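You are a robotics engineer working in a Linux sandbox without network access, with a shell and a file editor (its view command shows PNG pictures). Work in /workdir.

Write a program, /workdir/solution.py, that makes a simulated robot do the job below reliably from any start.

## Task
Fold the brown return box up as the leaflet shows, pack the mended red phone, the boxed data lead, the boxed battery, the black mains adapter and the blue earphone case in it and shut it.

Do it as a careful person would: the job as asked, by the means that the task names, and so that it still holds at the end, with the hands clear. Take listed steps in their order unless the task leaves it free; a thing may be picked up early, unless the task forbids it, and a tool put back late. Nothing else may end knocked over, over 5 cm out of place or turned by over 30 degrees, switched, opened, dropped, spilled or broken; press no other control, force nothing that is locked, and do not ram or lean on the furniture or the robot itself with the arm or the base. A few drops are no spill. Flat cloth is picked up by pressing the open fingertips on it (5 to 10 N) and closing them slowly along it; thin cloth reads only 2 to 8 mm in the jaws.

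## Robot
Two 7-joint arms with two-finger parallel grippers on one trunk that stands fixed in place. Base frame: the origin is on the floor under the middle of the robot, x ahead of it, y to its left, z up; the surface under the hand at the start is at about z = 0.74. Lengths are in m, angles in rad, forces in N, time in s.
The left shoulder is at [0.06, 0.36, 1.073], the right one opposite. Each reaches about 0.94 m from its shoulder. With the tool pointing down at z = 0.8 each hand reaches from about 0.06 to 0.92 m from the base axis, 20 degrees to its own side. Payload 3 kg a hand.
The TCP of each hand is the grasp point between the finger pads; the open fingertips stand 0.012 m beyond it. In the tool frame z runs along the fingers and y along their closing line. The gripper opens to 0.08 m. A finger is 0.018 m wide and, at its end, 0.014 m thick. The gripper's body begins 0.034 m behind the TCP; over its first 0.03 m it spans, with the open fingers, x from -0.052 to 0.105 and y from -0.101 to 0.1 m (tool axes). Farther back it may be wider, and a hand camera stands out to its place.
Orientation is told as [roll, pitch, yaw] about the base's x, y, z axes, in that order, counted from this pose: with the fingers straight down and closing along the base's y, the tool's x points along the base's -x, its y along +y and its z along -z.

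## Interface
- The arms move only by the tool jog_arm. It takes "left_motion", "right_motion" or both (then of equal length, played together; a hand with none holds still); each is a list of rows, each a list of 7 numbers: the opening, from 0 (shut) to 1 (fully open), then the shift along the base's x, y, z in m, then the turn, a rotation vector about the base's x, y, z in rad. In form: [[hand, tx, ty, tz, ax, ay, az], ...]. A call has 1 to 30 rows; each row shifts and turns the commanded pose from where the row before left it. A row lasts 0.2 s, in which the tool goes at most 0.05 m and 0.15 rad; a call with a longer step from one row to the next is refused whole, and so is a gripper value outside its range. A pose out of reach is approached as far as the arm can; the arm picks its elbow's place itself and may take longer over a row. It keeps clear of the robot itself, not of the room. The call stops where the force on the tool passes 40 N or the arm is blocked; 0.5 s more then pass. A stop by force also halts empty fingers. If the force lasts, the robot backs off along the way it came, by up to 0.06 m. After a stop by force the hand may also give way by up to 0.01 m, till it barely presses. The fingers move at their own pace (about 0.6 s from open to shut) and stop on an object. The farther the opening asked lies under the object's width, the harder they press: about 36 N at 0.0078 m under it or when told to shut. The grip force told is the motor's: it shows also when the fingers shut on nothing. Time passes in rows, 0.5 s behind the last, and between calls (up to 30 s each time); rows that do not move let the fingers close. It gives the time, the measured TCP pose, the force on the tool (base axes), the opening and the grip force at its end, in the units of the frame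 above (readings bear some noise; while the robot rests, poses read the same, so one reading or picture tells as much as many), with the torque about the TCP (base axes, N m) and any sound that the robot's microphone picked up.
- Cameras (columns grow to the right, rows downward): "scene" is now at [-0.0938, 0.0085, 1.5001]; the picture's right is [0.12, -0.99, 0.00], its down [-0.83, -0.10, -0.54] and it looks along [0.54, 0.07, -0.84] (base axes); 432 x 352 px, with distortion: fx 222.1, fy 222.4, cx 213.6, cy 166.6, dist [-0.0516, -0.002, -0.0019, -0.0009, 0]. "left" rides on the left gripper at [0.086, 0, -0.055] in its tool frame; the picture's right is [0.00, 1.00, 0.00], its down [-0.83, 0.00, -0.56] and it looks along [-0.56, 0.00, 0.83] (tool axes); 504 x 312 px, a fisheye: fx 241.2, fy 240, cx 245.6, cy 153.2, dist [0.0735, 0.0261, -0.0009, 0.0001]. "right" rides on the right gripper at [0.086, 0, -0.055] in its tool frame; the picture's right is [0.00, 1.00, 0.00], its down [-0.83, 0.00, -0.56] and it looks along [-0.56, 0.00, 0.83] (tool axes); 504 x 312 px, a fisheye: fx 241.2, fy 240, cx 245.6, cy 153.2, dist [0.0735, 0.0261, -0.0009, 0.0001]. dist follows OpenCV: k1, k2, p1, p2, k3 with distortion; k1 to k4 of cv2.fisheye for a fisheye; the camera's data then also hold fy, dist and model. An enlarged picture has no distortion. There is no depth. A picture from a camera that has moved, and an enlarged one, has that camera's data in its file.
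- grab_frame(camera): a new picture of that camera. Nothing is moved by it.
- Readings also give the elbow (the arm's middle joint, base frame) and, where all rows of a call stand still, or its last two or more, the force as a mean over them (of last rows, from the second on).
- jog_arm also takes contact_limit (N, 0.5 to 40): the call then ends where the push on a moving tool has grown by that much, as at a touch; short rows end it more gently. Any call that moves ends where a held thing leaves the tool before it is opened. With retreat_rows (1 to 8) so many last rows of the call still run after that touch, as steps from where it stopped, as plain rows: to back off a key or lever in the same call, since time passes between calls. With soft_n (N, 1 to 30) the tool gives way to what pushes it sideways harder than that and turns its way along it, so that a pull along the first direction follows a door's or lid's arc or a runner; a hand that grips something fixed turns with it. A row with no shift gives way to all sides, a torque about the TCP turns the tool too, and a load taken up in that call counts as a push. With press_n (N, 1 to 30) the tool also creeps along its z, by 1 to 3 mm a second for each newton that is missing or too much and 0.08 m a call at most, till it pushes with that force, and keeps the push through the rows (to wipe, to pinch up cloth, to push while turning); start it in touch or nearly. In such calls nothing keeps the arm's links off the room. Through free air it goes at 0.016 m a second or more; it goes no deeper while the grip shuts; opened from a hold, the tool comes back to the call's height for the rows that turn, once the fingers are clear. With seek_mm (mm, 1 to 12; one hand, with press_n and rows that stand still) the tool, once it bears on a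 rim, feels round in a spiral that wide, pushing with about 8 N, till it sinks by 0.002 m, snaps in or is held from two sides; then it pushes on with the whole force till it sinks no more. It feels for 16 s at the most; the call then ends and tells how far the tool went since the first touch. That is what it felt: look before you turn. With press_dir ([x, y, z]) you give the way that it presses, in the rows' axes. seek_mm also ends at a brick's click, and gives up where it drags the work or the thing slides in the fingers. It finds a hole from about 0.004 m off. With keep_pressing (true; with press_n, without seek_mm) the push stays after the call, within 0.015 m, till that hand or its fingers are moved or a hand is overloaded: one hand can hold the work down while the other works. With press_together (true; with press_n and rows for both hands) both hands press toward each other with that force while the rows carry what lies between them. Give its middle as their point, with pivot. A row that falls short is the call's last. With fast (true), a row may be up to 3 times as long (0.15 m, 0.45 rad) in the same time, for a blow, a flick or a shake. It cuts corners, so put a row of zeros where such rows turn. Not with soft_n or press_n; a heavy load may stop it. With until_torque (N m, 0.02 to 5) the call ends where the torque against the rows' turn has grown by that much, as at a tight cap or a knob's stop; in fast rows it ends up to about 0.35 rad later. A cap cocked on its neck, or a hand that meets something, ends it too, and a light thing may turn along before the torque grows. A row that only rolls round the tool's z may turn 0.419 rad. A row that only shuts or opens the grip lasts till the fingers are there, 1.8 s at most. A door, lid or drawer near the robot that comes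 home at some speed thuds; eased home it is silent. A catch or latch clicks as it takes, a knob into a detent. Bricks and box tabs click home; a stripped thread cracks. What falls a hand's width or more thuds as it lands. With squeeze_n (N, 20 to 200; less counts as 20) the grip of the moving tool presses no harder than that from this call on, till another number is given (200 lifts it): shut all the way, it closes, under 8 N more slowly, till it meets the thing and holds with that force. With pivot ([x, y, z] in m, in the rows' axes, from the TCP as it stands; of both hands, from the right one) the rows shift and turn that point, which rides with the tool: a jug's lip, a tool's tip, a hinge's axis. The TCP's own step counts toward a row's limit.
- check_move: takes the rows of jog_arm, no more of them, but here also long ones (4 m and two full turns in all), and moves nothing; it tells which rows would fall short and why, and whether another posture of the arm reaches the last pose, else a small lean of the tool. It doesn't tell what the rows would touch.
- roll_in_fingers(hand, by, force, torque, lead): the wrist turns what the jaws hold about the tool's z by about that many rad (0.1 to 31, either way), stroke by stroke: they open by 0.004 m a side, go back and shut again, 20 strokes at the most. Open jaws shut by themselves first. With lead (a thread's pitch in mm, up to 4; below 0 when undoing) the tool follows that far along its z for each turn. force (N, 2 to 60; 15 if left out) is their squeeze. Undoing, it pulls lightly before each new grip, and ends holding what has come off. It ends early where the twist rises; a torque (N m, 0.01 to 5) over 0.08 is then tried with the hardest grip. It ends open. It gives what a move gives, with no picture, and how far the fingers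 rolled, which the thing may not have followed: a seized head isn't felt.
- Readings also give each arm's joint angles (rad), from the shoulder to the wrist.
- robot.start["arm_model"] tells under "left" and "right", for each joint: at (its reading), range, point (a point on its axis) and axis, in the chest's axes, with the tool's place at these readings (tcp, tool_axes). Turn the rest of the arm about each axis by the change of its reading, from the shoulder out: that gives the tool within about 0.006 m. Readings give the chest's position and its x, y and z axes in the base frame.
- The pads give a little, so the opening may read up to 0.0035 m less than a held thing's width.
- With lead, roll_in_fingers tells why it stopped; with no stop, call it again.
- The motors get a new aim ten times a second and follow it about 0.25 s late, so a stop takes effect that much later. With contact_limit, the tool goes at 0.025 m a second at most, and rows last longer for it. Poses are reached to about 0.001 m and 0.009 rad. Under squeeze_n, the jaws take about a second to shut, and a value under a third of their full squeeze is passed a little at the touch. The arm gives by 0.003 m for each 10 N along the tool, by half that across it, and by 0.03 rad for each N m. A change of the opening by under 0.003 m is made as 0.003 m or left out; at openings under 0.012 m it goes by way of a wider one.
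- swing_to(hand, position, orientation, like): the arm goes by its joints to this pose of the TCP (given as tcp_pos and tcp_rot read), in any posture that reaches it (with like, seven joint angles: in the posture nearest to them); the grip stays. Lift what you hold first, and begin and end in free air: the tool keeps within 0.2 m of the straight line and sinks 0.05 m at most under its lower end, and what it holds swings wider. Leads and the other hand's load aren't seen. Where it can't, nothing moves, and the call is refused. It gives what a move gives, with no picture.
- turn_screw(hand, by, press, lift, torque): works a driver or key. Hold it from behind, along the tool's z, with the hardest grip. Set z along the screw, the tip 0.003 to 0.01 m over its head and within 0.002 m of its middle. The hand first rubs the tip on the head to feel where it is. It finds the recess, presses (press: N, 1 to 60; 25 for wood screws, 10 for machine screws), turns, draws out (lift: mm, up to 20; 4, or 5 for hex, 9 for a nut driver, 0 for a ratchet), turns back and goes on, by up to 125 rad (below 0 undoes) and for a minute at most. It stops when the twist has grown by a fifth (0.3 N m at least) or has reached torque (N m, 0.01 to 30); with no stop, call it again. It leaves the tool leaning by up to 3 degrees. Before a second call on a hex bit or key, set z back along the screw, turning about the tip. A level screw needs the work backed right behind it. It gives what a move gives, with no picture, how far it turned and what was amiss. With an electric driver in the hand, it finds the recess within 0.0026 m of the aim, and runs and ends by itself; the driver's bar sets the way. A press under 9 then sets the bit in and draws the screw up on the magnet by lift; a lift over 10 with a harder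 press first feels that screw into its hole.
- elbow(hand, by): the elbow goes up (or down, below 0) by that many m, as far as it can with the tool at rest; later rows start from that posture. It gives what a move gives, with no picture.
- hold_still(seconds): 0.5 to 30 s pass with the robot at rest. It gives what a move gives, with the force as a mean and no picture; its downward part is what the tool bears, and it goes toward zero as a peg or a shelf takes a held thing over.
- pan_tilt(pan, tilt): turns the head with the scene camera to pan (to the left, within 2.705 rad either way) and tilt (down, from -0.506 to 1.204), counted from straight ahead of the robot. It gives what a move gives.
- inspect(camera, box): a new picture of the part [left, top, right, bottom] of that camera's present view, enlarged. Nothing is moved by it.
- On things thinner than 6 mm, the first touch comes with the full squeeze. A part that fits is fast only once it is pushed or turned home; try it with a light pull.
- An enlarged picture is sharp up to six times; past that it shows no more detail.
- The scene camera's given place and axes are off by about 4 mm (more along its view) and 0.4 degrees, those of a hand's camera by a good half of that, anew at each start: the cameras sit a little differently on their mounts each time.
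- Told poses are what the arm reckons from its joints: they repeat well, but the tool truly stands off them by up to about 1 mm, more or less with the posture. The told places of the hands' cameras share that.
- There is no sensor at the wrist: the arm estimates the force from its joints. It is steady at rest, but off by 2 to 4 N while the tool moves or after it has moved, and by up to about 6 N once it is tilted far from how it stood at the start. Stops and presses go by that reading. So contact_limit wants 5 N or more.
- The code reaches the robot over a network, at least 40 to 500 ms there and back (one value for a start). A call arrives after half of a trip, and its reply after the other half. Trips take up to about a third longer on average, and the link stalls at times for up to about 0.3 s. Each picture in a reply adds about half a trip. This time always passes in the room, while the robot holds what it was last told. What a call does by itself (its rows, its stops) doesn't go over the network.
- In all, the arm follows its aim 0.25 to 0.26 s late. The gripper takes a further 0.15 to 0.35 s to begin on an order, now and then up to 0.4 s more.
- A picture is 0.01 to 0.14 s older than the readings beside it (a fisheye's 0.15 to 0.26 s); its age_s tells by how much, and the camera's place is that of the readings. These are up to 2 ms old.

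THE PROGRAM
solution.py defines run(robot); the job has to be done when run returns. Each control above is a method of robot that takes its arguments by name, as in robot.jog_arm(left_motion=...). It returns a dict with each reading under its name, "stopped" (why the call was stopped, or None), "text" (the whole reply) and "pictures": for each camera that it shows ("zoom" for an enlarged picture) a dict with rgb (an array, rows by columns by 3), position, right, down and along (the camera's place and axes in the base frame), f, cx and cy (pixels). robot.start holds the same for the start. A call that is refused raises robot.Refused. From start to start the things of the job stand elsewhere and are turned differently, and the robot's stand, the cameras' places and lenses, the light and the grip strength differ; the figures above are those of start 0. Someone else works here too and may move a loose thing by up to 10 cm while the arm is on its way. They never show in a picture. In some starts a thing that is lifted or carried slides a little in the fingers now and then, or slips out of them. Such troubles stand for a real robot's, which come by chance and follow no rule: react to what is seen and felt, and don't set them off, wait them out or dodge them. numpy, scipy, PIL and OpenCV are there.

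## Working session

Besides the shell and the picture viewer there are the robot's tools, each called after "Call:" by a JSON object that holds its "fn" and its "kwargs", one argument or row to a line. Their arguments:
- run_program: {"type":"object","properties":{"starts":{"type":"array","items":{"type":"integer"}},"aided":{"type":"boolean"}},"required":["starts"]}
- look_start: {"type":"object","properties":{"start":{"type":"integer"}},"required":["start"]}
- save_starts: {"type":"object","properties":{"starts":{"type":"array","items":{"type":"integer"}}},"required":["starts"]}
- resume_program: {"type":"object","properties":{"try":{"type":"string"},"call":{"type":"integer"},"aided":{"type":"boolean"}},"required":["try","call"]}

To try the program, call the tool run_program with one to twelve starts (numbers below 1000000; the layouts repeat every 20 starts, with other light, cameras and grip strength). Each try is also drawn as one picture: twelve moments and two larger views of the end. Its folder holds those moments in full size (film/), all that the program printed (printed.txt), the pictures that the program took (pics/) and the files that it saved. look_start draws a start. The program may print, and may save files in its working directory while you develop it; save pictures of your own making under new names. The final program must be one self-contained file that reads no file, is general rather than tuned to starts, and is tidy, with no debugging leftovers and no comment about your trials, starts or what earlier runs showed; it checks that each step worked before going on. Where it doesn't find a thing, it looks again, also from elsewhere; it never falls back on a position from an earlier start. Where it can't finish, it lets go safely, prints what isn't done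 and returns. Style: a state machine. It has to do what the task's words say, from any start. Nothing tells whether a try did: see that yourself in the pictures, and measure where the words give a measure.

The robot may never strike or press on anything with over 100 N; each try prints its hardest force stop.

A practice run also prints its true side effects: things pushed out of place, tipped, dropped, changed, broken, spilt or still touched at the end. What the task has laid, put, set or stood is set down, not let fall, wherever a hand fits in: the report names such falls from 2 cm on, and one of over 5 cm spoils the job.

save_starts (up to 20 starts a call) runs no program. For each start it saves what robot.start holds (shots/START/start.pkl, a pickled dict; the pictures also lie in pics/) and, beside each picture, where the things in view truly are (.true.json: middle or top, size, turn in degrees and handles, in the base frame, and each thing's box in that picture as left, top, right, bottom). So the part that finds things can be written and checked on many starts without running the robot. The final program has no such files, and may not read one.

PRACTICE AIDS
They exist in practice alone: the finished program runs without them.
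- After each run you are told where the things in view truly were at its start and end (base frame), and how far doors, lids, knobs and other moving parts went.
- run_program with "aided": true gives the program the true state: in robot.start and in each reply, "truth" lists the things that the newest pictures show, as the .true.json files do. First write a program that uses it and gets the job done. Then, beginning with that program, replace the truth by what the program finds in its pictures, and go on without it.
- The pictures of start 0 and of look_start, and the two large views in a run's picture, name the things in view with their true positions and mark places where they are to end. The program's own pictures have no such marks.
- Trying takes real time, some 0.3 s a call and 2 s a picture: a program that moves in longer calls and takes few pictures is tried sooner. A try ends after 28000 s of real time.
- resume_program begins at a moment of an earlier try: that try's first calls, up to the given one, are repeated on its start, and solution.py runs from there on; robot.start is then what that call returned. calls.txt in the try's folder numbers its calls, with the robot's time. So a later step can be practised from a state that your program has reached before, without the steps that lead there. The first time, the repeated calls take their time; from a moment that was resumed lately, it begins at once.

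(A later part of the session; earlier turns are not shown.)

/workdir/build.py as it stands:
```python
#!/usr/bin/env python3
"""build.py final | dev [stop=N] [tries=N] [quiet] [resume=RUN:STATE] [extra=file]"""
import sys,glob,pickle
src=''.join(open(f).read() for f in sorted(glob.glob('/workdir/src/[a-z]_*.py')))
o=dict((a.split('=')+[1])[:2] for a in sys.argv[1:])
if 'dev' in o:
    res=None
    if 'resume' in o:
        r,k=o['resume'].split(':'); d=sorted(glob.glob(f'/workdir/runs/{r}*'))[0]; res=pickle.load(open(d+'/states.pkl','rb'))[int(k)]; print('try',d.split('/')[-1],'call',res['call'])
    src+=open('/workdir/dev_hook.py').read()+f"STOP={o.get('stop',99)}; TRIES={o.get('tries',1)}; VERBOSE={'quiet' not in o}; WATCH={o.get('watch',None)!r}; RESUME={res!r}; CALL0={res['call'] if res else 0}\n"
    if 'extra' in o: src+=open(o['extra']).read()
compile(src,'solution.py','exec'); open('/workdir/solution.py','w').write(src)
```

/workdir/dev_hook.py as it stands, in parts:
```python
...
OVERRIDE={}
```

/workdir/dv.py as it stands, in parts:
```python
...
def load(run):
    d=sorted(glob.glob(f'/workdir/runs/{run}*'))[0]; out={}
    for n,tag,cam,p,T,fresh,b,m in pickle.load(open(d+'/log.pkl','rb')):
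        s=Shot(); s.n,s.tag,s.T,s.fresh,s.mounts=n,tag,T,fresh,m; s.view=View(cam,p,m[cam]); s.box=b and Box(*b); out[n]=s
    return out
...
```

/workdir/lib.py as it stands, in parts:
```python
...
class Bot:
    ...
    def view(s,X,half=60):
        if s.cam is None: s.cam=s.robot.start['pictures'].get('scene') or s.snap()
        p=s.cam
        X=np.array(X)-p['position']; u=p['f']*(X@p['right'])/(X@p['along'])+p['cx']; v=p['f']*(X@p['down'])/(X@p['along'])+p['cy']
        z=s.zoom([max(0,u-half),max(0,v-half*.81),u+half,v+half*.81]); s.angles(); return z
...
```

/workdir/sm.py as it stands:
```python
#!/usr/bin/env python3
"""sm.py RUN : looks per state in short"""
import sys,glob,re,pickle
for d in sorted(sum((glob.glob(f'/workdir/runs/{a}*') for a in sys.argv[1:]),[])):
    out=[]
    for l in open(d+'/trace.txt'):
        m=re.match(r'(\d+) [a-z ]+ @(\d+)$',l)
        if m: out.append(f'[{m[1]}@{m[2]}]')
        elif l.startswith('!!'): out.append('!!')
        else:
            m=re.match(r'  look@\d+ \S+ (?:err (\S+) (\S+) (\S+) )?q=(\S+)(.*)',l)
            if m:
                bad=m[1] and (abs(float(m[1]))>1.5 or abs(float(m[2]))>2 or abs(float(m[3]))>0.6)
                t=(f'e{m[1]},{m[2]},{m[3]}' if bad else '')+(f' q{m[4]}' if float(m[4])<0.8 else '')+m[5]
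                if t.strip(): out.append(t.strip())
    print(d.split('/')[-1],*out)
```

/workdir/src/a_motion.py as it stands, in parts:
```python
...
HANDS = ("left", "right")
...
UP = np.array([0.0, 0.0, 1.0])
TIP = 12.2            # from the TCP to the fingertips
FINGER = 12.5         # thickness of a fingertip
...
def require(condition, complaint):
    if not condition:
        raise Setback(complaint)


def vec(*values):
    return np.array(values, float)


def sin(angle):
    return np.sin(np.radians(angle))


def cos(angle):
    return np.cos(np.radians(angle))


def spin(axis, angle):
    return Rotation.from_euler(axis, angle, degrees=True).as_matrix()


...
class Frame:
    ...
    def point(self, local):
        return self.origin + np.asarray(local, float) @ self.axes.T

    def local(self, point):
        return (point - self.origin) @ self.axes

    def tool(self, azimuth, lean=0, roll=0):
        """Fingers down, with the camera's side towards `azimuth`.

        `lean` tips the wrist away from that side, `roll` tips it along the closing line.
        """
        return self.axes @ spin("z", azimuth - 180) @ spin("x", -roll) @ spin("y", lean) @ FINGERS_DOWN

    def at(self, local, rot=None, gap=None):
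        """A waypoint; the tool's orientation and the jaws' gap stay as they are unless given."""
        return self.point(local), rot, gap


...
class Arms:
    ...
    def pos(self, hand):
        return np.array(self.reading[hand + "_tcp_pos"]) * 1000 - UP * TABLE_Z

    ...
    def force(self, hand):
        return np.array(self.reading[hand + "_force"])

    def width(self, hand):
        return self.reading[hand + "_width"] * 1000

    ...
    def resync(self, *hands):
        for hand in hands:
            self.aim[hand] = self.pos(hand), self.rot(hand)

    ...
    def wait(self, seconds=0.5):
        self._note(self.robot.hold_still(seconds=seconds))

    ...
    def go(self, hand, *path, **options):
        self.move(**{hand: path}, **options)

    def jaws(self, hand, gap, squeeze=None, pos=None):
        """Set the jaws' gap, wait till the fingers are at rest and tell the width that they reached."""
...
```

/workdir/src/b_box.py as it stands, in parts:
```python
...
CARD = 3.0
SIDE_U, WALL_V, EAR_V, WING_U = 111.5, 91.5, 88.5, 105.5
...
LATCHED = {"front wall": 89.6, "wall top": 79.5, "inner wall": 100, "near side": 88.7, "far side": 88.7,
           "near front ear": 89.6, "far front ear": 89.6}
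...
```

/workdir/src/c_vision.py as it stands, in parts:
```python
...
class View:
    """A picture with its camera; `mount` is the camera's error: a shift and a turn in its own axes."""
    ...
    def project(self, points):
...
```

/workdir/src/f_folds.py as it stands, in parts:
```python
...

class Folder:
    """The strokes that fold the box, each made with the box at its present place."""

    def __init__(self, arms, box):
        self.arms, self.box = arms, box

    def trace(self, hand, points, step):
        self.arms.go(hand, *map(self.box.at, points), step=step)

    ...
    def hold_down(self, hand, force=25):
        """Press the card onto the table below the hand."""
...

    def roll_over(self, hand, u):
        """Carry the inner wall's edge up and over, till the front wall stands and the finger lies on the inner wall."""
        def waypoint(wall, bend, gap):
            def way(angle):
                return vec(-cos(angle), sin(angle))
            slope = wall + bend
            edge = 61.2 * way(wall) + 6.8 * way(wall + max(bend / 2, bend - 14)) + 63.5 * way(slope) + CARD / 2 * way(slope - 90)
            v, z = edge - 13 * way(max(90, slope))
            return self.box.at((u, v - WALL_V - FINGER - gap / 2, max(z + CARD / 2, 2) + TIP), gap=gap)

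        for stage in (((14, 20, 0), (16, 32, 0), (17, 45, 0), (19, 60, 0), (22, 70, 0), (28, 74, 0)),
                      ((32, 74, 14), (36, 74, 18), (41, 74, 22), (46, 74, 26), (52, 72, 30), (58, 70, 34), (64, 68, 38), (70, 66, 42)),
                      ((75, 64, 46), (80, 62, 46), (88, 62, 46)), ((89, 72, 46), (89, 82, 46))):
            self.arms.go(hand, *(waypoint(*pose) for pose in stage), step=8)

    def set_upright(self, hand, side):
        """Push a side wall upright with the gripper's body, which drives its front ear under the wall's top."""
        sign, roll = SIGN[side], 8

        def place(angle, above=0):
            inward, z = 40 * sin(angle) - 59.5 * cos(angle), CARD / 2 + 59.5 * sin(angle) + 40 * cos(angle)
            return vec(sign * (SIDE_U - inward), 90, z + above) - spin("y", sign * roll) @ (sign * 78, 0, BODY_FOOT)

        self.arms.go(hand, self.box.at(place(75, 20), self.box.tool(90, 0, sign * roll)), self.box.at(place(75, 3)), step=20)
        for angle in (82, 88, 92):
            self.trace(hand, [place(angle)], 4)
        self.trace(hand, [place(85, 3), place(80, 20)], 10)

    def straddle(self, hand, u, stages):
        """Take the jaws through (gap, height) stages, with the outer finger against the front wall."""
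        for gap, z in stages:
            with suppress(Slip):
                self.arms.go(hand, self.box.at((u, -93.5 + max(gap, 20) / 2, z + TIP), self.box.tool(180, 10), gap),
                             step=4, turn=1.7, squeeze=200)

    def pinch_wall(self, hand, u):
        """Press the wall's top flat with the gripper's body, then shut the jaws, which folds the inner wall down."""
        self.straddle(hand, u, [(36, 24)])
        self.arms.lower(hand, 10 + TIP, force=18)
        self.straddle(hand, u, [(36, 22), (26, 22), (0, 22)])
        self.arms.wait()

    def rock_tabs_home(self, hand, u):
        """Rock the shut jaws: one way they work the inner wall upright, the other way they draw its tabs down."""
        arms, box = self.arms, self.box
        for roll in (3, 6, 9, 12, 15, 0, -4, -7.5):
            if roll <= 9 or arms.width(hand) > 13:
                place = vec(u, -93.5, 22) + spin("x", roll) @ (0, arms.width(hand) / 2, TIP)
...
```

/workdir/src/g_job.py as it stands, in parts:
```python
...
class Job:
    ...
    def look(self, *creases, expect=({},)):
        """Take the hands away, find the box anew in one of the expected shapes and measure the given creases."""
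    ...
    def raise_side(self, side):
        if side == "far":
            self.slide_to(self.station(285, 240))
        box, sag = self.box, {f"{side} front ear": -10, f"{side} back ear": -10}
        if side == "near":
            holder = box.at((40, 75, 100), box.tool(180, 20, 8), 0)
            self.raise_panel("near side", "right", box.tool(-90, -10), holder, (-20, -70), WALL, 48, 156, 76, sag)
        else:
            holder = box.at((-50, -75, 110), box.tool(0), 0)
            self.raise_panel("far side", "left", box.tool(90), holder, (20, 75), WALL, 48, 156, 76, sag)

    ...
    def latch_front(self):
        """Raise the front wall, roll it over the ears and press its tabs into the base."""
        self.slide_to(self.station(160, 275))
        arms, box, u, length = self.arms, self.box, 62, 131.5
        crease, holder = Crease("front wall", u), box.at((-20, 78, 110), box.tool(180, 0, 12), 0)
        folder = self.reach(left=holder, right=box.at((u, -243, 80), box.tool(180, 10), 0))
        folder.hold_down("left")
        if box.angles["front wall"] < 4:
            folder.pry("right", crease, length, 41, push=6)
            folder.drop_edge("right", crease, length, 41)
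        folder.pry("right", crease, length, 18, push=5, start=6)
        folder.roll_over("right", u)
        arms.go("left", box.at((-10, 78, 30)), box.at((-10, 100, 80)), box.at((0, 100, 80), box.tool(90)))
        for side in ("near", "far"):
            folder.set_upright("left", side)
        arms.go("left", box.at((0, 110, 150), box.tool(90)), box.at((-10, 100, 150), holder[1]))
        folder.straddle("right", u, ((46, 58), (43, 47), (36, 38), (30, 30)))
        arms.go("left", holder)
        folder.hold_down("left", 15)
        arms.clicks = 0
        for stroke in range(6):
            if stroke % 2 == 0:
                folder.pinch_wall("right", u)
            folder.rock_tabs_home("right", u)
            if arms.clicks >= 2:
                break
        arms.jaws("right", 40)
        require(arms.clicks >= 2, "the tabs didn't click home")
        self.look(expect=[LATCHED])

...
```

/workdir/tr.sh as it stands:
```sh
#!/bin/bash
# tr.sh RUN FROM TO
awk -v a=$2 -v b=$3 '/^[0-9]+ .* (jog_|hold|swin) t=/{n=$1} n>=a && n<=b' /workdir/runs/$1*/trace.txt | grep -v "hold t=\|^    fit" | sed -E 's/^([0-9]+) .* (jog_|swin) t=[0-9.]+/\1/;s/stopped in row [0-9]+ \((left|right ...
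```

```bash
cd /workdir; python3 - <<'E'
p='src/f_folds.py'; s=open(p).read()
a=s.index('    def roll_over('); b=s.index('    def set_upright(')
s=s[:a]+'''    def roll_over(self, hand, u):
        """Carry the inner wall's edge up and over, till one finger lies on it and the other backs the front wall."""
        def waypoint(wall, bend, gap, roll=0):
            def way(angle):
                return vec(0, -cos(angle), sin(angle))
            slope = wall + bend
            edge = 61.2 * way(wall) + 6.8 * way(wall + max(bend / 2, bend - 14)) + 63.5 * way(slope) + CARD / 2 * way(slope - 90)
            tip = vec(u, -WALL_V, CARD / 2) + edge - 13 * way(max(90, slope))
            tip[2] = max(tip[2], 2)
            return self.box.at(tip + spin("x", roll) @ (0, -FINGER - gap / 2, TIP), self.box.tool(180, 10, -roll), gap)

        for stage in (((14, 20, 0), (16, 32, 0), (17, 45, 0), (19, 60, 0), (22, 70, 0), (28, 74, 0)),
                      ((32, 74, 14), (36, 74, 18), (41, 74, 22), (46, 74, 26), (52, 72, 30), (58, 70, 35), (64, 68, 40), (70, 66, 45)),
                      ((75, 64, 49), (80, 62, 52), (87, 62, 52)), ((88, 72, 52), (88, 79, 52, 8), (88, 79, 52, 16)))[STAGE0:]:
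            self.arms.go(hand, *(waypoint(*pose) for pose in stage), step=8, turn=4)
        self.straddle(hand, u, ((52, 55, 24), (45, 55, 24)))

'''+s[b:]
a=s.index('    def straddle(')
s=s[:a]+'''    def straddle(self, hand, u, stages):
        """Take the jaws through (gap, height, roll) stages, with the outer fingertip against the front wall."""
        for gap, z, roll in stages:
            place = vec(u, -93.5, z) + spin("x", roll) @ (0, (gap or self.arms.width(hand)) / 2, TIP)
            with suppress(Slip):
                self.arms.go(hand, self.box.at(place, self.box.tool(180, 10, -roll), gap), step=4, turn=2.5, squeeze=200)

    def fold_inner_wall(self, hand, u):
        """Press the wall's top flat, close to its crease, then slide the jaws down over the wall and shut them."""
        self.straddle(hand, u, ((33, 59, 26), (22, 58, 30), (22, 52, 30), (22, 46, 30), (30, 44, 15),
                                (30, 30, 0), (36, 22, 0), (26, 22, 0), (20, 22, 0), (0, 22, 0)))
        self.arms.wait()

    def rock_tabs_home(self, hand, u):
        """Rock the shut jaws: one way they work the inner wall upright, the other way they draw its tabs down."""
        for roll in (3, 6, 9, 12, 15, 0, -4, -7.5):
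            if roll <= 9 or self.arms.width(hand) > 13:
                self.straddle(hand, u, [(0, 22, roll)])
'''
s=s.replace("class Folder:","STAGE0 = 0\n\n\nclass Folder:")
open(p,'w').write(s)
p='src/g_job.py'; s=open(p).read()
a=s.index('        folder.straddle("right", u, ((46, 58)'); b=s.index('        self.look(expect=[LATCHED])')
s=s[:a]+'''        folder.fold_inner_wall("right", u)
        arms.go("left", holder)
        folder.hold_down("left", 15)
        arms.clicks = 0
        for _ in range(3):
            if arms.clicks < 2:
                folder.rock_tabs_home("right", u)
        arms.jaws("right", 40)
        require(arms.clicks >= 2, "the tabs didn't click home")
'''+s[b:]
s=s.replace("        arms.clicks = 0\n","").replace('        folder.fold_inner_wall("right", u)\n','        arms.clicks = 0\n        folder.fold_inner_wall("right", u)\n')
open(p,'w').write(s)
E
cat > x1.py <<'E'
STAGE0=2
def _o(job,robot):
    arms,box,u=job.arms,job.box,62
    arms.resync(*HANDS); arms.gap={'left':0,'right':42}
    arms.aim['right']=(arms.aim['right'][0],box.tool(180,10))
    arms.aim['left']=(box.point((-21,77.5,7.5)),box.tool(180,0,12))
    folder=Folder(arms,box)
    holder=box.at((-20, 78, 110), box.tool(180, 0, 12), 0)
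    folder.roll_over("right",u)
    arms.go("left", box.at((-10, 78, 30)), box.at((-10, 100, 80)), box.at((0, 100, 80), box.tool(90)))
    for side in ("near", "far"):
        folder.set_upright("left", side)
    arms.go("left", box.at((0, 110, 150), box.tool(90)), box.at((-10, 100, 150), holder[1]))
    folder.fold_inner_wall("right", u)
    arms.go("left", holder)
    folder.hold_down("left", 15)
    for _ in range(2):
        if arms.clicks < 2:
            folder.rock_tabs_home("right", u)
    arms.jaws("right", 40)
OVERRIDE[7]=_o
E
./build.py dev resume=069_start9:7 watch=roll stop=8 extra=x1.py
```

```text
try 069_start9 call 211
```

Call:
{"fn": "resume_program", "kwargs": {
  "try": "069_start9",
  "call": 249,
  "aided": true
}}

```text
start 9: the program ran to its end; ended at 510 s after 91 calls; force stops 0; side effects: return box is still touched; return box inner is still touched; picture: runs/076_start9/film.png
truly, at the start (base frame, m): brown return box middle [0.426, 0.219, 0.741], turned -9.0 degrees; mended red phone middle [0.326, -0.093, 0.752], turned -90.0 degrees; brown return box inside top [0.427, 0.22, 0.743], turned -9.0 degrees; boxed data lead middle [0.401, -0.075, 0.752], turned -90.0 degrees; boxed battery middle [0.475, -0.113, 0.752], turned -90.0 degrees; black mains adapter middle [0.546, -0.069, 0.754], turned -90.0 degrees; blue earphone case middle [0.596, -0.131, 0.753], turned -90.0 degrees; box leaflet middle [0.774, 0.215, 0.873], turned -86.0 degrees; white charging lead middle [0.567, -0.21, 0.742]; black charging lead middle [0.567, -0.334, 0.742]; wide plug middle [0.667, -0.236, 0.744], turned -90.0 degrees; brown return box right back ear middle [0.586, 0.311, 0.741], turned to 0.0 degrees (shut 90.0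, open 0.0); round pin plug middle [0.67, -0.308, 0.744], turned -90.0 degrees; brown return box right side middle [0.567, 0.195, 0.741], turned to 0.0 degrees (shut 90.0, open 0.0); small flat plug middle [0.666, -0.184, 0.744], turned -90.0 degrees; wide plug middle [0.667, -0.36, 0.744], turned -90.0 degrees
truly, at the end (base frame, m): brown return box middle [0.508, 0.255, 0.741], turned -1.0 degrees; mended red phone middle [0.326, -0.093, 0.752], turned -90.0 degrees; brown return box inside top [0.508, 0.257, 0.743], turned -1.0 degrees; boxed data lead middle [0.401, -0.075, 0.752], turned -90.0 degrees; boxed battery middle [0.475, -0.113, 0.752], turned -90.0 degrees; black mains adapter middle [0.546, -0.069, 0.754], turned -90.0 degrees; blue earphone case middle [0.596, -0.131, 0.753], turned -90.0 degrees; brown return box right front ear middle [0.59, 0.166, 0.773], turned to 89.5 degrees (shut 90.0, open 0.0); brown return box back wall middle [0.509, 0.377, 0.741], turned to 0.0 degrees (shut 90.0, open 0.0); brown return box front wall middle [0.507, 0.163, 0.772], turned to 89.0 degrees (shut 90.0, open 0.0); brown return box inner wall middle [0.507, 0.178, 0.778], turned to 105.3 degrees (shut 90.0, open 0.0); brown return box left back ear middle [0.426, 0.345, 0.773], turned to 88.5 degrees (shut 90.0, open 0.0); brown return box wall top middle [0.507, 0.165, 0.805], turned to 55.4 degrees (shut 90.0, open 0.0); brown return box right side middle [0.621, 0.254, 0.772], turned to 87.8 degrees (shut 90.0, open 0.0); brown return box right back ear middle [0.592, 0.343, 0.773], turned to 88.1 degrees (shut 90.0, open 0.0); brown return box left side middle [0.395, 0.256, 0.772], turned to 87.8 degrees (shut 90.0, open 0.0)
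truly, parts that move: brown return box right back ear turns from 90 (shut) to 0 (open) degrees: 0 at the start, 0 to 88.8 on the way, 88.1 at the end; brown return box right side turns from 90 (shut) to 0 (open) degrees: 0 at the start, 0 to 91.3 on the way, 87.8 at the end; brown return box left lid wing turns from 90 (shut) to 0 (open) degrees: 0 at the start, 0 to 0 on the way, 0 at the end; brown return box lid flap turns from 90 (shut) to 0 (open) degrees: 0 at the start, 0 to 0 on the way, 0 at the end; brown return box lid turns from 90 (shut) to 0 (open) degrees: 0 at the start, 0 to 0 on the way, -0 at the end; brown return box left back ear turns from 90 (shut) to 0 (open) degrees: 89 at the start, 88.1 to 89.1 on the way, 88.5 at the end; brown return box back wall turns from 90 (shut) to 0 (open) degrees: -0 at the start, -0.7 to 0.7 on the way, 0 at the end; brown return box inner wall turns from 90 (shut) to 0 (open) degrees: -0 at the start, -0.7 to 119.8 on the way, 105.3 at the end
7 roll the front wall over @211
end state 8/18 calls 302 clock 509.5 real 190
```

```bash
cd /workdir; ./tr.sh 076 211 380 150
```

```text
212 r[62.2 -86.1 107.] F[-0.9 -0.6 2.4] w52.1
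       fw=88.2 iw=10.2 ls=74.5 rfe=100.8 rs=74.3 wt=50.6 box -0.3 1.4 0.5
216 r[62.5 -76.5 82.9] F[-0.4 3. 7.8] w52.6
       fw=93.3 iw=14.8 ls=77.7 rfe=114.2 rs=77.5 wt=55.5 box -0.3 1.4 0.5
218 r[62.4 -75.2 78.8] F[-3.7 -1.1 5.1] w51.9
       fw=94.6 iw=13.0 ls=78.1 rfe=116.4 rs=78.0 wt=56.0 box -0.3 1.4 0.5
220 r[62.5 -75.4 79.1] F[-1.1 3.8 7.8] w45.6
       fw=92.5 iw=14.3 ls=78.0 rfe=113.8 rs=77.9 wt=57.7 box -0.3 1.4 0.5
222 l[-1.2 100. 80.] F[0.5 2.7 1.1] w0.0
       fw=92.3 iw=14.2 lfe=114.0 rfe=114.2 rs=78.2 wt=58.8 box -0.3 1.4 0.5
224 l[-7.9 90.3 48.5] F[1.4 0.4 1.4] w0.0
       fw=92.2 iw=14.1 ls=78.3 rfe=114.2 rs=78.3 wt=59.1 box -0.3 1.4 0.5
226 l[0.8 90.7 42.5] F[0.1 -0.5 2.7] w0.0
       fw=92.1 iw=14.0 ls=80.7 rfe=114.2 rs=78.3 wt=59.5 box -0.3 1.4 0.5
228 l[5.9 89.5 39.3] F[0.8 -0.5 5.8] w0.0
       fw=91.1 iw=14.0 ls=85.8 rfe=113.2 rs=78.4 wt=60.9 box -0.3 1.4 0.5
230 l[11.3 89.8 37.] F[2.3 -0. 5.3] w0.0
       fw=90.8 iw=13.9 ls=90.8 rfe=113.1 rs=78.5 wt=61.7 box -0.3 1.4 0.5
232 l[-2. 90.3 62.5] F[1.4 0.3 -1.9] w0.0
       fw=90.8 iw=13.6 ls=90.8 rfe=113.4 rs=78.8 wt=62.5 box -0.3 1.4 0.5
234 l[4.3 89.8 48.5] F[0.4 -0.2 1.6] w0.0
       fw=90.7 iw=13.2 ls=90.7 rfe=113.6 rs=78.9 wt=63.1 box -0.3 1.4 0.5
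236 l[-3.1 90. 43.1] F[-0.8 0.7 4.4] w0.0
       fw=90.6 iw=13.1 ls=90.7 rfe=109.3 rs=81.2 wt=64.3 box -0.3 1.4 0.5
238 l[-9.7 89.7 39.8] F[-0.2 1.5 6.] w0.0
       fw=90.5 iw=12.9 ls=86.1 rfe=93.0 rs=87.2 wt=64.8 box -0.3 1.4 0.5
240 l[-13.7 89.7 37.4] F[1.1 1.6 6.] w0.0
       fw=90.4 iw=12.7 ls=86.1 rfe=91.7 rs=91.3 wt=65.2 box -0.3 1.4 0.5
242 l[-1.1 89.9 63.2] F[2.1 1.1 -0.2] w0.0
       fw=90.4 iw=11.9 ls=86.1 rfe=91.6 rs=87.8 wt=66.0 box -0.3 1.4 0.5
244 l[-11.9 99.8 149.9] F[3.5 1.9 1.1] w0.0
       fw=90.3 iw=11.1 lfe=95.4 rfe=92.0 rs=87.6 wt=66.7 box -0.3 1.4 0.5
246 r[62.5 -82.7 78.4] F[-0.8 2.1 1.8] w33.7
       fw=88.2 iw=10.1 lfe=94.4 rfe=93.4 rs=84.7 wt=65.1 box -0.3 3.4 0.5
248 r[62.6 -88.2 78.2] F[-2.4 2.9 8.1] w22.8
       fw=87.1 iw=8.8 lfe=92.8 rfe=92.9 rs=82.7 wt=62.3 box -0.3 4.4 0.5
250 r[62.5 -86.9 76.4] F[-4. 3.6 17.5] w23.5
       fw=88.2 iw=12.7 lfe=94.5 rfe=94.5 rs=83.0 wt=62.1 box -0.3 4.4 0.5
252 r[62.5 -86.8 74.] F[-4.1 3.8 23.7] w24.4
       fw=88.3 iw=22.2 lfe=94.3 rfe=94.3 rs=83.4 wt=62.2 box -0.3 4.4 0.5
254 r[63.2 -82.8 73.6] F[-9.3 -9.2 27.1] w29.8
       fw=91.0 iw=35.2 lfe=98.0 rfe=98.0 rs=84.7 wt=61.1 box -0.3 4.4 0.5
256 r[62.8 -75.1 48.8] F[-0.9 4.3 10.3] w30.9
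       fw=88.5 iw=92.3 lfe=89.4 rfe=89.4 rs=85.8 wt=54.2 box -0.3 4.4 0.5
258 r[62.7 -73.6 36.7] F[-2.3 2.6 5.9] w36.3
       fw=88.6 iw=95.2 lfe=89.4 rfe=89.4 rs=86.4 wt=55.2 box -0.3 4.4 0.5
260 r[62. -78.6 36.2] F[-3.1 3.7 5.8] w27.7
       fw=88.9 iw=100.1 lfe=89.5 rfe=89.5 rs=86.8 wt=57.0 box -0.3 2.4 -0.2
262 r[62.3 -82. 36.2] F[-1.3 2.1 1.] w20.2 SLIP
       fw=89.3 iw=106.0 lfe=89.5 rfe=89.5 rs=87.5 wt=59.4 box 0.7 2.4 -0.8
264 r[63.1 -83.9 35.7] F[-1. 0.1 3.6] w9.1
       fw=90.2 iw=113.0 lfe=89.7 rfe=89.7 rs=88.2 wt=66.9 box 0.7 4.4 -0.2
267 l[-22.7 77.5 110.2] F[1. 2.9 1.9] w0.0
       fw=90.2 iw=113.3 ls=88.2 rfe=89.8 rs=88.2 wt=66.6 box 0.7 4.4 -0.2
269 l[-22.5 78. 21.9] F[0.1 -0.3 0.6] w0.0
       fw=90.2 iw=113.5 ls=88.2 rfe=89.8 rs=88.2 wt=66.4 box 0.7 4.4 -0.2
271 l[-22.4 77.9 16.9] F[-1.2 -0.1 11.] w0.0
       fw=90.2 iw=113.7 ls=88.2 rfe=89.8 rs=88.2 wt=66.2 box 0.7 5.4 -0.2
273 l[-22.4 77.9 16.5] F[-2. -0.7 14.2] w0.0
       fw=90.2 iw=113.7 ls=88.2 rfe=89.8 rs=88.2 wt=66.2 box 0.7 5.4 -0.2
275 l[-22.4 77.9 16.6] F[-2. -0.6 14.] w0.0
       fw=90.2 iw=113.7 ls=88.2 rfe=89.8 rs=88.2 wt=66.2 box 0.7 5.4 -0.2
277 r[60.8 -86.6 35.5] F[1.4 12.9 0.] w9.2
       fw=90.2 iw=115.5 ls=88.2 rfe=89.8 rs=88.2 wt=64.3 box -0.3 3.4 -0.8
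279 r[60.7 -86.8 35.5] F[-1.4 11.5 -0.3] w10.1
       fw=90.3 iw=117.6 ls=88.1 rfe=89.9 rs=88.1 wt=62.1 box -0.3 3.4 -0.8
281 r[60.7 -87.1 35.4] F[-0.4 11. -0.3] w11.1
       fw=90.4 iw=118.9 ls=88.1 rfe=89.9 rs=88.1 wt=60.7 box -0.3 3.4 -0.8
283 r[60.7 -86.9 35.8] F[-2.2 5.3 4.4] w9.0
       fw=90.3 iw=117.5 ls=88.1 rfe=89.9 rs=88.1 wt=62.2 box -0.3 3.4 -0.8
285 r[61.1 -86.7 35.8] F[-5.2 1. 3.6] w9.2
       fw=90.4 iw=116.5 ls=88.1 rfe=90.0 rs=88.1 wt=63.2 box 0.7 3.4 -0.8
287 r[61.8 -86.1 35.7] F[-4.9 2.3 5.6] w10.4
       fw=90.4 iw=115.5 ls=88.1 rfe=90.0 rs=88.1 wt=64.3 box 0.7 3.4 -0.8
289 r[61.8 -86.1 35.7] F[-0.5 12.1 1.5] w9.2
       fw=90.4 iw=119.5 ls=88.1 rfe=89.9 rs=88.1 wt=60.0 box 0.7 3.4 -0.8
291 r[61.4 -86.5 35.7] F[1.3 14.8 1.6] w10.1
       fw=90.4 iw=119.7 ls=88.1 rfe=89.9 rs=88.1 wt=59.9 box 0.7 3.4 -0.8
293 r[61.2 -86.9 35.5] F[-1. 10.6 0.9] w11.1
       fw=90.4 iw=119.8 ls=88.1 rfe=89.9 rs=88.1 wt=59.7 box 0.7 3.4 -0.8
295 r[61.2 -86.6 35.9] F[-3.4 3.3 3.] w9.0
       fw=90.3 iw=117.6 ls=88.1 rfe=89.9 rs=88.1 wt=62.1 box 0.7 3.4 -0.8
297 r[61.5 -86.4 35.9] F[-7.5 -0.8 6.6] w9.2
       fw=90.4 iw=116.1 ls=88.1 rfe=90.0 rs=88.1 wt=63.6 box 0.7 3.4 -0.8
299 r[61.7 -86.2 35.9] F[-3.4 0.8 5.9] w10.4
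       fw=90.4 iw=115.6 ls=88.1 rfe=90.0 rs=88.1 wt=64.2 box 0.7 3.4 -0.8
301 r[61.8 -86. 37.1] F[-0.6 3.2 1.] w40.0
       fw=89.0 iw=105.2 ls=87.8 rfe=89.5 rs=87.8 wt=55.4 box 0.7 3.4 -0.8
```

```bash
cd /workdir; cp -r src /tmp/src_rolled; python3 - <<'E'
p='src/f_folds.py'; s=open(p).read()
s=s.replace("STAGE0 = 0\n\n\n","")
a=s.index('    def roll_over('); b=s.index('    def set_upright(')
s=s[:a]+'''    def roll_over(self, hand, u):
        """Carry the inner wall's edge up and over, till the front wall stands and the finger lies on the inner wall."""
        def waypoint(wall, bend, gap):
            def way(angle):
                return vec(-cos(angle), sin(angle))
            slope = wall + bend
            edge = 61.2 * way(wall) + 6.8 * way(wall + max(bend / 2, bend - 14)) + 63.5 * way(slope) + CARD / 2 * way(slope - 90)
            v, z = edge - 13 * way(max(90, slope))
            return self.box.at((u, v - WALL_V - FINGER - gap / 2, max(z + CARD / 2, 2) + TIP), gap=gap)

        for stage in (((14, 20, 0), (16, 32, 0), (17, 45, 0), (19, 60, 0), (22, 70, 0), (28, 74, 0)),
                      ((32, 74, 14), (36, 74, 18), (41, 74, 22), (46, 74, 26), (52, 72, 30), (58, 70, 34), (64, 68, 38), (70, 66, 42)),
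                      ((75, 64, 46), (80, 62, 46), (87, 62, 46)), ((87.5, 72, 46), (87.5, 84, 46))):
            self.arms.go(hand, *(waypoint(*pose) for pose in stage), step=8)

'''+s[b:]
a=s.index('    def fold_inner_wall('); b=s.index('    def rock_tabs_home(')
s=s[:a]+'''    def fold_inner_wall(self, hand, u):
        """Slide the jaws down over the front wall and shut them, which folds the inner wall down."""
        self.straddle(hand, u, [(gap, z, 0) for gap, z in ((46, 58), (43, 47), (36, 38), (30, 30), (36, 22), (26, 22), (20, 22), (0, 22))])
        self.arms.wait()

'''+s[b:]
open(p,'w').write(s)
p='src/g_job.py'; s=open(p).read()
a=s.index('        arms.go("left", box.at((-10, 78, 30))'); b=s.index('        arms.clicks = 0')
s=s[:a]+s[b:]
s=s.replace('''        arms.go("left", holder)
        folder.hold_down("left", 15)
''','')
s=s.replace("WALL, 48, 156, 76, sag","WALL, 48, 172, 85, sag")
open(p,'w').write(s)
E
sed -n '/def latch_front/,/def crease_wing/p' src/g_job.py; ./build.py dev watch=roll stop=8 quiet
```

```text
    def latch_front(self):
        """Raise the front wall, roll it over the ears and press its tabs into the base."""
        self.slide_to(self.station(160, 275))
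        arms, box, u, length = self.arms, self.box, 62, 131.5
        crease, holder = Crease("front wall", u), box.at((-20, 78, 110), box.tool(180, 0, 12), 0)
        folder = self.reach(left=holder, right=box.at((u, -243, 80), box.tool(180, 10), 0))
        folder.hold_down("left")
        if box.angles["front wall"] < 4:
            folder.pry("right", crease, length, 41, push=6)
            folder.drop_edge("right", crease, length, 41)
        folder.pry("right", crease, length, 18, push=5, start=6)
        folder.roll_over("right", u)
        arms.clicks = 0
        folder.fold_inner_wall("right", u)
        for _ in range(3):
            if arms.clicks < 2:
                folder.rock_tabs_home("right", u)
        arms.jaws("right", 40)
        require(arms.clicks >= 2, "the tabs didn't click home")
        self.look(expect=[LATCHED])

    def crease_wing(self, side):
```

Call:
{"fn": "run_program", "kwargs": {
  "starts": [9,7],
  "aided": true
}}

```text
start 9: the program ran to its end; ended at 163 s after 93 calls; force stops 0; side effects: none; picture: runs/077_start9/film.png
truly, at the start (base frame, m): brown return box middle [0.426, 0.219, 0.741], turned -9.0 degrees; mended red phone middle [0.326, -0.093, 0.752], turned -90.0 degrees; brown return box inside top [0.427, 0.22, 0.743], turned -9.0 degrees; boxed data lead middle [0.401, -0.075, 0.752], turned -90.0 degrees; boxed battery middle [0.475, -0.113, 0.752], turned -90.0 degrees; black mains adapter middle [0.546, -0.069, 0.754], turned -90.0 degrees; blue earphone case middle [0.596, -0.131, 0.753], turned -90.0 degrees; box leaflet middle [0.774, 0.215, 0.873], turned -86.0 degrees; white charging lead middle [0.567, -0.21, 0.742]; black charging lead middle [0.567, -0.334, 0.742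]; wide plug middle [0.667, -0.236, 0.744], turned -90.0 degrees; brown return box right back ear middle [0.586, 0.311, 0.741], turned to 0.0 degrees (shut 90.0, open 0.0); round pin plug middle [0.67, -0.308, 0.744], turned -90.0 degrees; brown return box right side middle [0.567, 0.195, 0.741], turned to 0.0 degrees (shut 90.0, open 0.0); small flat plug middle [0.666, -0.184, 0.744], turned -90.0 degrees; wide plug middle [0.667, -0.36, 0.744], turned -90.0 degrees
truly, at the end (base frame, m): brown return box middle [0.379, 0.218, 0.742], turned 0.0 degrees; mended red phone middle [0.326, -0.093, 0.752], turned -90.0 degrees; brown return box inside top [0.379, 0.22, 0.743], turned 0.0 degrees; boxed data lead middle [0.401, -0.075, 0.752], turned -90.0 degrees; boxed battery middle [0.475, -0.113, 0.752], turned -90.0 degrees; black mains adapter middle [0.546, -0.069, 0.754], turned -90.0 degrees; blue earphone case middle [0.596, -0.131, 0.753], turned -90.0 degrees; brown return box lid flap middle [0.377, 0.57, 0.742], turned to 0.0 degrees (shut 90.0, open 0.0); brown return box lid middle [0.377, 0.457, 0.741], turned to 0.0 degrees (shut 90.0, open 0.0); white charging lead middle [0.567, -0.458, 0.742]; brown return box right lid wing middle [0.508, 0.462, 0.742], turned to 0.1 degrees (shut 90.0, open 0.0); black charging lead middle [0.567, -0.334, 0.742]; brown return box left lid wing middle [0.246, 0.46, 0.742], turned to 0.0 degrees (shut 90.0, open 0.0); brown return box right back ear middle [0.51, 0.331, 0.769], turned to -34.2 degrees (shut 90.0, open 0.0); small flat plug middle [0.666, -0.432, 0.744], turned -90.0 degrees; brown return box back wall middle [0.378, 0.34, 0.742], turned to -0.0 degrees (shut 90.0, open 0.0)
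truly, parts that move: brown return box right back ear turns from 90 (shut) to 0 (open) degrees: 0 at the start, -66.9 to 0 on the way, -34.2 at the end; brown return box right side turns from 90 (shut) to 0 (open) degrees: 0 at the start, 0 to 158.8 on the way, 81.8 at the end; brown return box lid flap turns from 90 (shut) to 0 (open) degrees: 0 at the start, 0 to 0 on the way, 0 at the end; brown return box lid turns from 90 (shut) to 0 (open) degrees: 0 at the start, 0 to 0 on the way, 0 at the end; brown return box left lid wing turns from 90 (shut) to 0 (open) degrees: 0 at the start, 0 to 0 on the way, 0 at the end; brown return box right lid wing turns from 90 (shut) to 0 (open) degrees: 0 at the start, 0 to 0.1 on the way, 0.1 at the end; brown return box back wall turns from 90 (shut) to 0 (open) degrees: -0 at the start, -0.1 to -0 on the way, -0 at the end; brown return box left back ear turns from 90 (shut) to 0 (open) degrees: 0 at the start, -52.2 to 0 on the way, -32 at the end
!! 2 raise the far side @92: the box isn't to be found
   q [-0.321, -0.34, -0.183, 2.595, -0.072, 0.885, -1.236] [-0.206, -0.379, 0.002, 2.639, 0.0, 0.88, -0.988]
   {'rbe': -34.2}
end state 2/18 calls 93 clock 160.5 real 231

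start 7: the program ran to its end; ended at 163 s after 92 calls; force stops 1, the hardest at 46 N; side effects: return box front is still touched; picture: runs/077_start7/film.png
truly, at the start (base frame, m): brown return box middle [0.582, 0.201, 0.741], turned 33.0 degrees; mended red phone middle [0.476, -0.143, 0.752], turned -90.0 degrees; brown return box inside top [0.581, 0.203, 0.743], turned 33.0 degrees; boxed data lead middle [0.551, -0.125, 0.752], turned -90.0 degrees; boxed battery middle [0.625, -0.163, 0.752], turned -90.0 degrees; black mains adapter middle [0.696, -0.119, 0.754], turned -90.0 degrees; blue earphone case middle [0.746, -0.181, 0.753], turned -90.0 degrees; brown return box right side middle [0.702, 0.278, 0.741], turned to -0.0 degrees (shut 90.0, open 0.0); brown return box front wall middle [0.649, 0.098, 0.741], turned to -0.0 degrees (shut 90.0, open 0.0); brown return box right front ear middle [0.765, 0.179, 0.741], turned to -0.0 degrees (shut 90.0, open 0.0); brown return box wall top middle [0.667, 0.07, 0.741], turned to -0.0 degrees (shut 90.0, open 0.0); brown return box back wall middle [0.516, 0.304, 0.741], turned to -0.0 degrees (shut 90.0, open 0.0); brown return box right back ear middle [0.638, 0.377, 0.741], turned to 0.0 degrees (shut 90.0, open 0.0); brown return box inner wall middle [0.685, 0.042, 0.741], turned to -0.0 degrees (shut 90.0, open 0.0); brown return box left side middle [0.463, 0.124, 0.741], turned to 0.0 degrees (shut 90.0, open 0.0); brown return box left front ear middle [0.527, 0.025, 0.741], turned to -0.0 degrees (shut 90.0, open 0.0)
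truly, at the end (base frame, m): brown return box middle [0.522, 0.166, 0.742], turned 1.0 degrees; mended red phone middle [0.476, -0.143, 0.752], turned -90.0 degrees; brown return box inside top [0.522, 0.168, 0.743], turned 1.0 degrees; boxed data lead middle [0.551, -0.125, 0.752], turned -90.0 degrees; boxed battery middle [0.625, -0.163, 0.752], turned -90.0 degrees; black mains adapter middle [0.696, -0.119, 0.754], turned -90.0 degrees; blue earphone case middle [0.746, -0.181, 0.753], turned -90.0 degrees; brown return box front wall middle [0.524, 0.044, 0.742], turned to 0.0 degrees (shut 90.0, open 0.0); brown return box wall top middle [0.525, 0.01, 0.742], turned to 1.3 degrees (shut 90.0, open 0.0); brown return box right back ear middle [0.651, 0.282, 0.769], turned to -32.5 degrees (shut 90.0, open 0.0); brown return box inner wall middle [0.526, -0.023, 0.742], turned to 0.0 degrees (shut 90.0, open 0.0); brown return box right lid wing middle [0.648, 0.412, 0.742], turned to 0.0 degrees (shut 90.0, open 0.0); brown return box right front ear middle [0.656, 0.055, 0.769], turned to -32.3 degrees (shut 90.0, open 0.0); brown return box back wall middle [0.519, 0.288, 0.742], turned to -0.2 degrees (shut 90.0, open 0.0); brown return box right side middle [0.638, 0.168, 0.772], turned to 81.4 degrees (shut 90.0, open 0.0); brown return box left front ear middle [0.392, 0.05, 0.769], turned to -31.7 degrees (shut 90.0, open 0.0)
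truly, parts that move: brown return box right side turns from 90 (shut) to 0 (open) degrees: -0 at the start, -0 to 155.7 on the way, 81.4 at the end; brown return box front wall turns from 90 (shut) to 0 (open) degrees: -0 at the start, -0 to 0.1 on the way, 0 at the end; brown return box right front ear turns from 90 (shut) to 0 (open) degrees: -0 at the start, -56.2 to -0 on the way, -32.3 at the end; brown return box wall top turns from 90 (shut) to 0 (open) degrees: -0 at the start, -0 to 1.3 on the way, 1.3 at the end; brown return box back wall turns from 90 (shut) to 0 (open) degrees: -0 at the start, -0.2 to 0.1 on the way, -0.2 at the end; brown return box right back ear turns from 90 (shut) to 0 (open) degrees: 0 at the start, -56.2 to 0.2 on the way, -32.5 at the end; brown return box inner wall turns from 90 (shut) to 0 (open) degrees: -0 at the start, -0 to -0 on the way, 0 at the end; brown return box left side turns from 90 (shut) to 0 (open) degrees: 0 at the start, 0 to 155.8 on the way, 80.1 at the end
!! 3 turn in the far back ear @91: stopped in row 4 (left hand): the force on the tool passed its limit at 46 N (the readings are from after the stop); the commanded pose is now the mea
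   q [-0.047, 0.548, 0.131, 2.072, -0.119, 0.557, -1.381] [0.492, 0.717, 0.175, 1.974, -0.855, 0.342, -1.756]
   {'wt': 1.3, 'rbe': -32.5, 'rfe': -32.3, 'rs': 81.4, 'lfe': -31.7}
end state 3/18 calls 92 clock 163.2 real 245
```

```bash
cd /workdir; ./sm.py 077; ./tr.sh 077_start9 275 380 150
```

```text
077_start7 [0@0] [1@22] lbe=-10/-32 [2@49] lbe=-9/-32 q0.79 lbe=-9/-32 [3@83] !!
077_start9 [0@0] [1@22] lbe=-11/-32 [2@50] q0.76 !!
```

```bash
cd /workdir; python3 - <<'E'
p='src/g_job.py'; s=open(p).read()
s=s.replace("WALL, 48, 172, 85, sag","WALL, 48, 156, 76, sag")
s=s.replace('''        arms.clicks = 0
        folder.fold_inner_wall("right", u)
''','''        arms.go("left", box.at((-10, 78, 30)), box.at((-10, 100, 80)), box.at((0, 100, 80), box.tool(90)))
        for side in ("near", "far"):
            folder.set_upright("left", side)
        arms.go("left", box.at((0, 110, 150), box.tool(90)), box.at((-10, 100, 150), holder[1]))
        arms.clicks = 0
        folder.fold_inner_wall("right", u)
        arms.go("left", holder)
        folder.hold_down("left", 15)
''')
open(p,'w').write(s)
E
cat > x1.py <<'E'
def _o(job,robot):
    arms,box,u=job.arms,job.box,62
    arms.resync(*HANDS); arms.gap={'left':0,'right':0}
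    v=box.local(arms.pos('right'))[1]
    arms.go('left',box.at(box.local(arms.pos('left'))+40*UP))
    arms.go('right',box.at((u,v,36),box.tool(180,10)),turn=1.7)
    with suppress(Slip): arms.go('right',box.at((u,v,36),box.tool(180,10),9.7),turn=1.7)
    arms.wait()
    for z in (33,30,28,26,24,22,20):
        with suppress(Slip): arms.go('right',box.at((u,v,z)),step=2)
        if arms.force('right')[2]>30 or arms.clicks>=2: break
    for g in (13,9.2,13,8.7):
        if arms.clicks<2:
            with suppress(Slip): arms.go('right',(None,None,g))
            arms.wait()
    with suppress(Slip): arms.go('right',(None,None,40))
OVERRIDE[7]=_o
E
./build.py dev resume=069_start9:7 watch=roll stop=8 extra=x1.py
```

```text
try 069_start9 call 211
```

Call:
{"fn": "resume_program", "kwargs": {
  "try": "069_start9",
  "call": 282,
  "aided": true
}}

```text
start 9: the program ran to its end; ended at 512 s after 37 calls; force stops 0; side effects: return box inner is still touched; picture: runs/078_start9/film.png
truly, at the start (base frame, m): brown return box middle [0.426, 0.219, 0.741], turned -9.0 degrees; mended red phone middle [0.326, -0.093, 0.752], turned -90.0 degrees; brown return box inside top [0.427, 0.22, 0.743], turned -9.0 degrees; boxed data lead middle [0.401, -0.075, 0.752], turned -90.0 degrees; boxed battery middle [0.475, -0.113, 0.752], turned -90.0 degrees; black mains adapter middle [0.546, -0.069, 0.754], turned -90.0 degrees; blue earphone case middle [0.596, -0.131, 0.753], turned -90.0 degrees; box leaflet middle [0.774, 0.215, 0.873], turned -86.0 degrees; white charging lead middle [0.567, -0.21, 0.742]; black charging lead middle [0.567, -0.334, 0.742]; wide plug middle [0.667, -0.236, 0.744], turned -90.0 degrees; brown return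 box right back ear middle [0.586, 0.311, 0.741], turned to 0.0 degrees (shut 90.0, open 0.0); round pin plug middle [0.67, -0.308, 0.744], turned -90.0 degrees; brown return box right side middle [0.567, 0.195, 0.741], turned to 0.0 degrees (shut 90.0, open 0.0); small flat plug middle [0.666, -0.184, 0.744], turned -90.0 degrees; wide plug middle [0.667, -0.36, 0.744], turned -90.0 degrees
truly, at the end (base frame, m): brown return box middle [0.51, 0.253, 0.742], turned 0.0 degrees; mended red phone middle [0.326, -0.093, 0.752], turned -90.0 degrees; brown return box inside top [0.51, 0.255, 0.743], turned 0.0 degrees; boxed data lead middle [0.401, -0.075, 0.752], turned -90.0 degrees; boxed battery middle [0.475, -0.113, 0.752], turned -90.0 degrees; black mains adapter middle [0.546, -0.069, 0.754], turned -90.0 degrees; blue earphone case middle [0.596, -0.131, 0.753], turned -90.0 degrees; brown return box left back ear middle [0.428, 0.342, 0.773], turned to 88.6 degrees (shut 90.0, open 0.0); brown return box front wall middle [0.51, 0.161, 0.772], turned to 88.8 degrees (shut 90.0, open 0.0); brown return box inner wall middle [0.51, 0.178, 0.779], turned to 103.5 degrees (shut 90.0, open 0.0); brown return box wall top middle [0.51, 0.163, 0.805], turned to 53.2 degrees (shut 90.0, open 0.0); brown return box back wall middle [0.511, 0.375, 0.742], turned to -0.0 degrees (shut 90.0, open 0.0); brown return box right side middle [0.623, 0.252, 0.772], turned to 87.6 degrees (shut 90.0, open 0.0); brown return box right back ear middle [0.594, 0.342, 0.773], turned to 87.7 degrees (shut 90.0, open 0.0); brown return box left side middle [0.398, 0.254, 0.772], turned to 87.6 degrees (shut 90.0, open 0.0); brown return box left front ear middle [0.426, 0.165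, 0.773], turned to 89.5 degrees (shut 90.0, open 0.0)
truly, parts that move: brown return box right back ear turns from 90 (shut) to 0 (open) degrees: 0 at the start, 0 to 87.8 on the way, 87.7 at the end; brown return box right side turns from 90 (shut) to 0 (open) degrees: 0 at the start, 0 to 88.2 on the way, 87.6 at the end; brown return box back wall turns from 90 (shut) to 0 (open) degrees: 0.4 at the start, -0 to 0.4 on the way, -0 at the end; brown return box inner wall turns from 90 (shut) to 0 (open) degrees: 118.3 at the start, 103.4 to 120.1 on the way, 103.5 at the end; brown return box front wall turns from 90 (shut) to 0 (open) degrees: 90.4 at the start, 88.8 to 90.4 on the way, 88.8 at the end; brown return box left back ear turns from 90 (shut) to 0 (open) degrees: 88.8 at the start, 88.6 to 88.8 on the way, 88.6 at the end; brown return box wall top turns from 90 (shut) to 0 (open) degrees: 61.4 at the start, 53.2 to 66.3 on the way, 53.2 at the end; brown return box left side turns from 90 (shut) to 0 (open) degrees: 88 at the start, 87.6 to 88.2 on the way, 87.6 at the end
7 roll the front wall over @211
end state 8/18 calls 248 clock 511.2 real 84
```

```bash
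cd /workdir; ./tr.sh 078 211 380 150
```

```text
212 l[-22. 77.4 51.2] F[-1.4 1.8 1.] w0.0
       fw=90.4 iw=118.4 lfe=90.0 ls=88.0 rs=88.0 wt=61.2 box 0.7 1.4 -0.2
216 r[63.2 -87.6 36.2] F[-2.7 1.7 6.7] w9.0
       fw=90.4 iw=119.3 lfe=90.0 ls=88.0 rs=88.0 wt=60.3 box 0.7 1.4 -0.2
218 r[63.3 -87.8 36.4] F[0.2 0.9 -1.2] w10.5
       fw=90.4 iw=120.0 lfe=90.0 ls=87.8 rs=87.7 wt=57.4 box 0.7 0.4 -0.8
221 r[63.5 -87.6 35.9] F[-4.4 -1.4 9.3] w10.6
       fw=90.4 iw=119.4 lfe=90.0 ls=87.8 rs=87.8 wt=58.1 box 0.7 1.4 -0.8
223 r[63.7 -87.2 35.6] F[-7.9 -4. 14.4] w10.8
       fw=90.4 iw=118.4 lfe=90.0 ls=87.9 rs=87.9 wt=58.9 box 1.7 1.4 -0.2
225 r[64. -86.9 35.4] F[-10.1 -4.7 17.6] w11.1
       fw=90.4 iw=116.2 lfe=90.0 ls=87.9 rs=87.9 wt=60.8 box 1.7 1.4 -0.2
227 r[64.2 -86.7 35.3] F[-9.9 -5.6 21.] w11.3
       fw=90.4 iw=115.0 lfe=90.1 ls=88.0 rs=88.0 wt=61.9 box 1.7 1.4 -0.2
229 r[64.1 -86.6 35.2] F[-12.2 -7.8 25.4] w11.6
       fw=90.4 iw=112.9 lfe=90.0 ls=88.1 rs=88.1 wt=63.7 box 1.7 1.4 -0.2
231 r[64.3 -86.4 35.] F[-13.3 -8.9 27.5] w11.8
       fw=90.4 iw=111.1 lfe=90.0 ls=88.1 rs=88.1 wt=65.3 box 1.7 1.4 -0.2
233 r[64.4 -86.3 34.9] F[-11.8 -6.6 29.3] w11.9
       fw=90.4 iw=110.1 lfe=90.0 ls=88.2 rs=88.2 wt=66.3 box 1.7 1.4 -0.2
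235 r[65. -85.5 35.2] F[-0.8 3.3 3.] w13.4
       fw=89.9 iw=112.5 lfe=89.6 ls=88.0 rs=88.0 wt=61.9 box 2.7 1.4 -0.2
238 r[65.4 -86.5 35.1] F[0.3 3.4 0.5] w9.2 SLIP
       fw=90.3 iw=117.4 lfe=90.0 ls=88.0 rs=88.0 wt=62.2 box 2.7 3.4 -0.8
241 r[65.6 -86.3 35.5] F[-0.9 2. 0.3] w12.2
       fw=90.1 iw=116.7 lfe=89.8 ls=87.8 rs=87.8 wt=58.8 box 2.7 2.4 -0.8
244 r[65.6 -86.1 35.5] F[-1. 1.8 -0.3] w9.0
       fw=90.4 iw=119.3 lfe=90.0 ls=87.9 rs=87.9 wt=60.2 box 2.7 3.4 -0.2
247 r[65.6 -85.8 36.4] F[-1. 2.8 0.8] w40.2
       fw=88.8 iw=103.5 lfe=89.5 ls=87.6 rs=87.6 wt=53.2 box 2.7 1.4 -0.8
```

```bash
cd /workdir; ./py <<'E'
S=load('069_start9')
c=[s for s in S.values() if s.view.camera=='right'][:2]
b=[s for s in S.values() if s.box][0].box
ims=[]
for s in c:
    v=View('right',s.view.picture,[x for x in S.values() if x.box][0].mounts['right'])
    u,w=np.meshgrid(np.arange(-130,130,0.25),np.arange(-60,-240,-0.25))
    P=b.point(np.stack([u,w,np.full(u.shape,3.0)],-1))
    im=cv2.remap(v.picture['rgb'],*np.moveaxis(v.project(P).astype(np.float32),-1,0),cv2.INTER_CUBIC)
    for vv in (-80,-85,-91.5,-152.7,-159.5,-219.7): cv2.line(im,(0,int((-60-vv)*4)),(60,int((-60-vv)*4)),(255,0,0),1)
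    ims.append(im)
cv2.imwrite('v/m.png',np.vstack(ims)[...,::-1])
E
```

```text
(no output)
```

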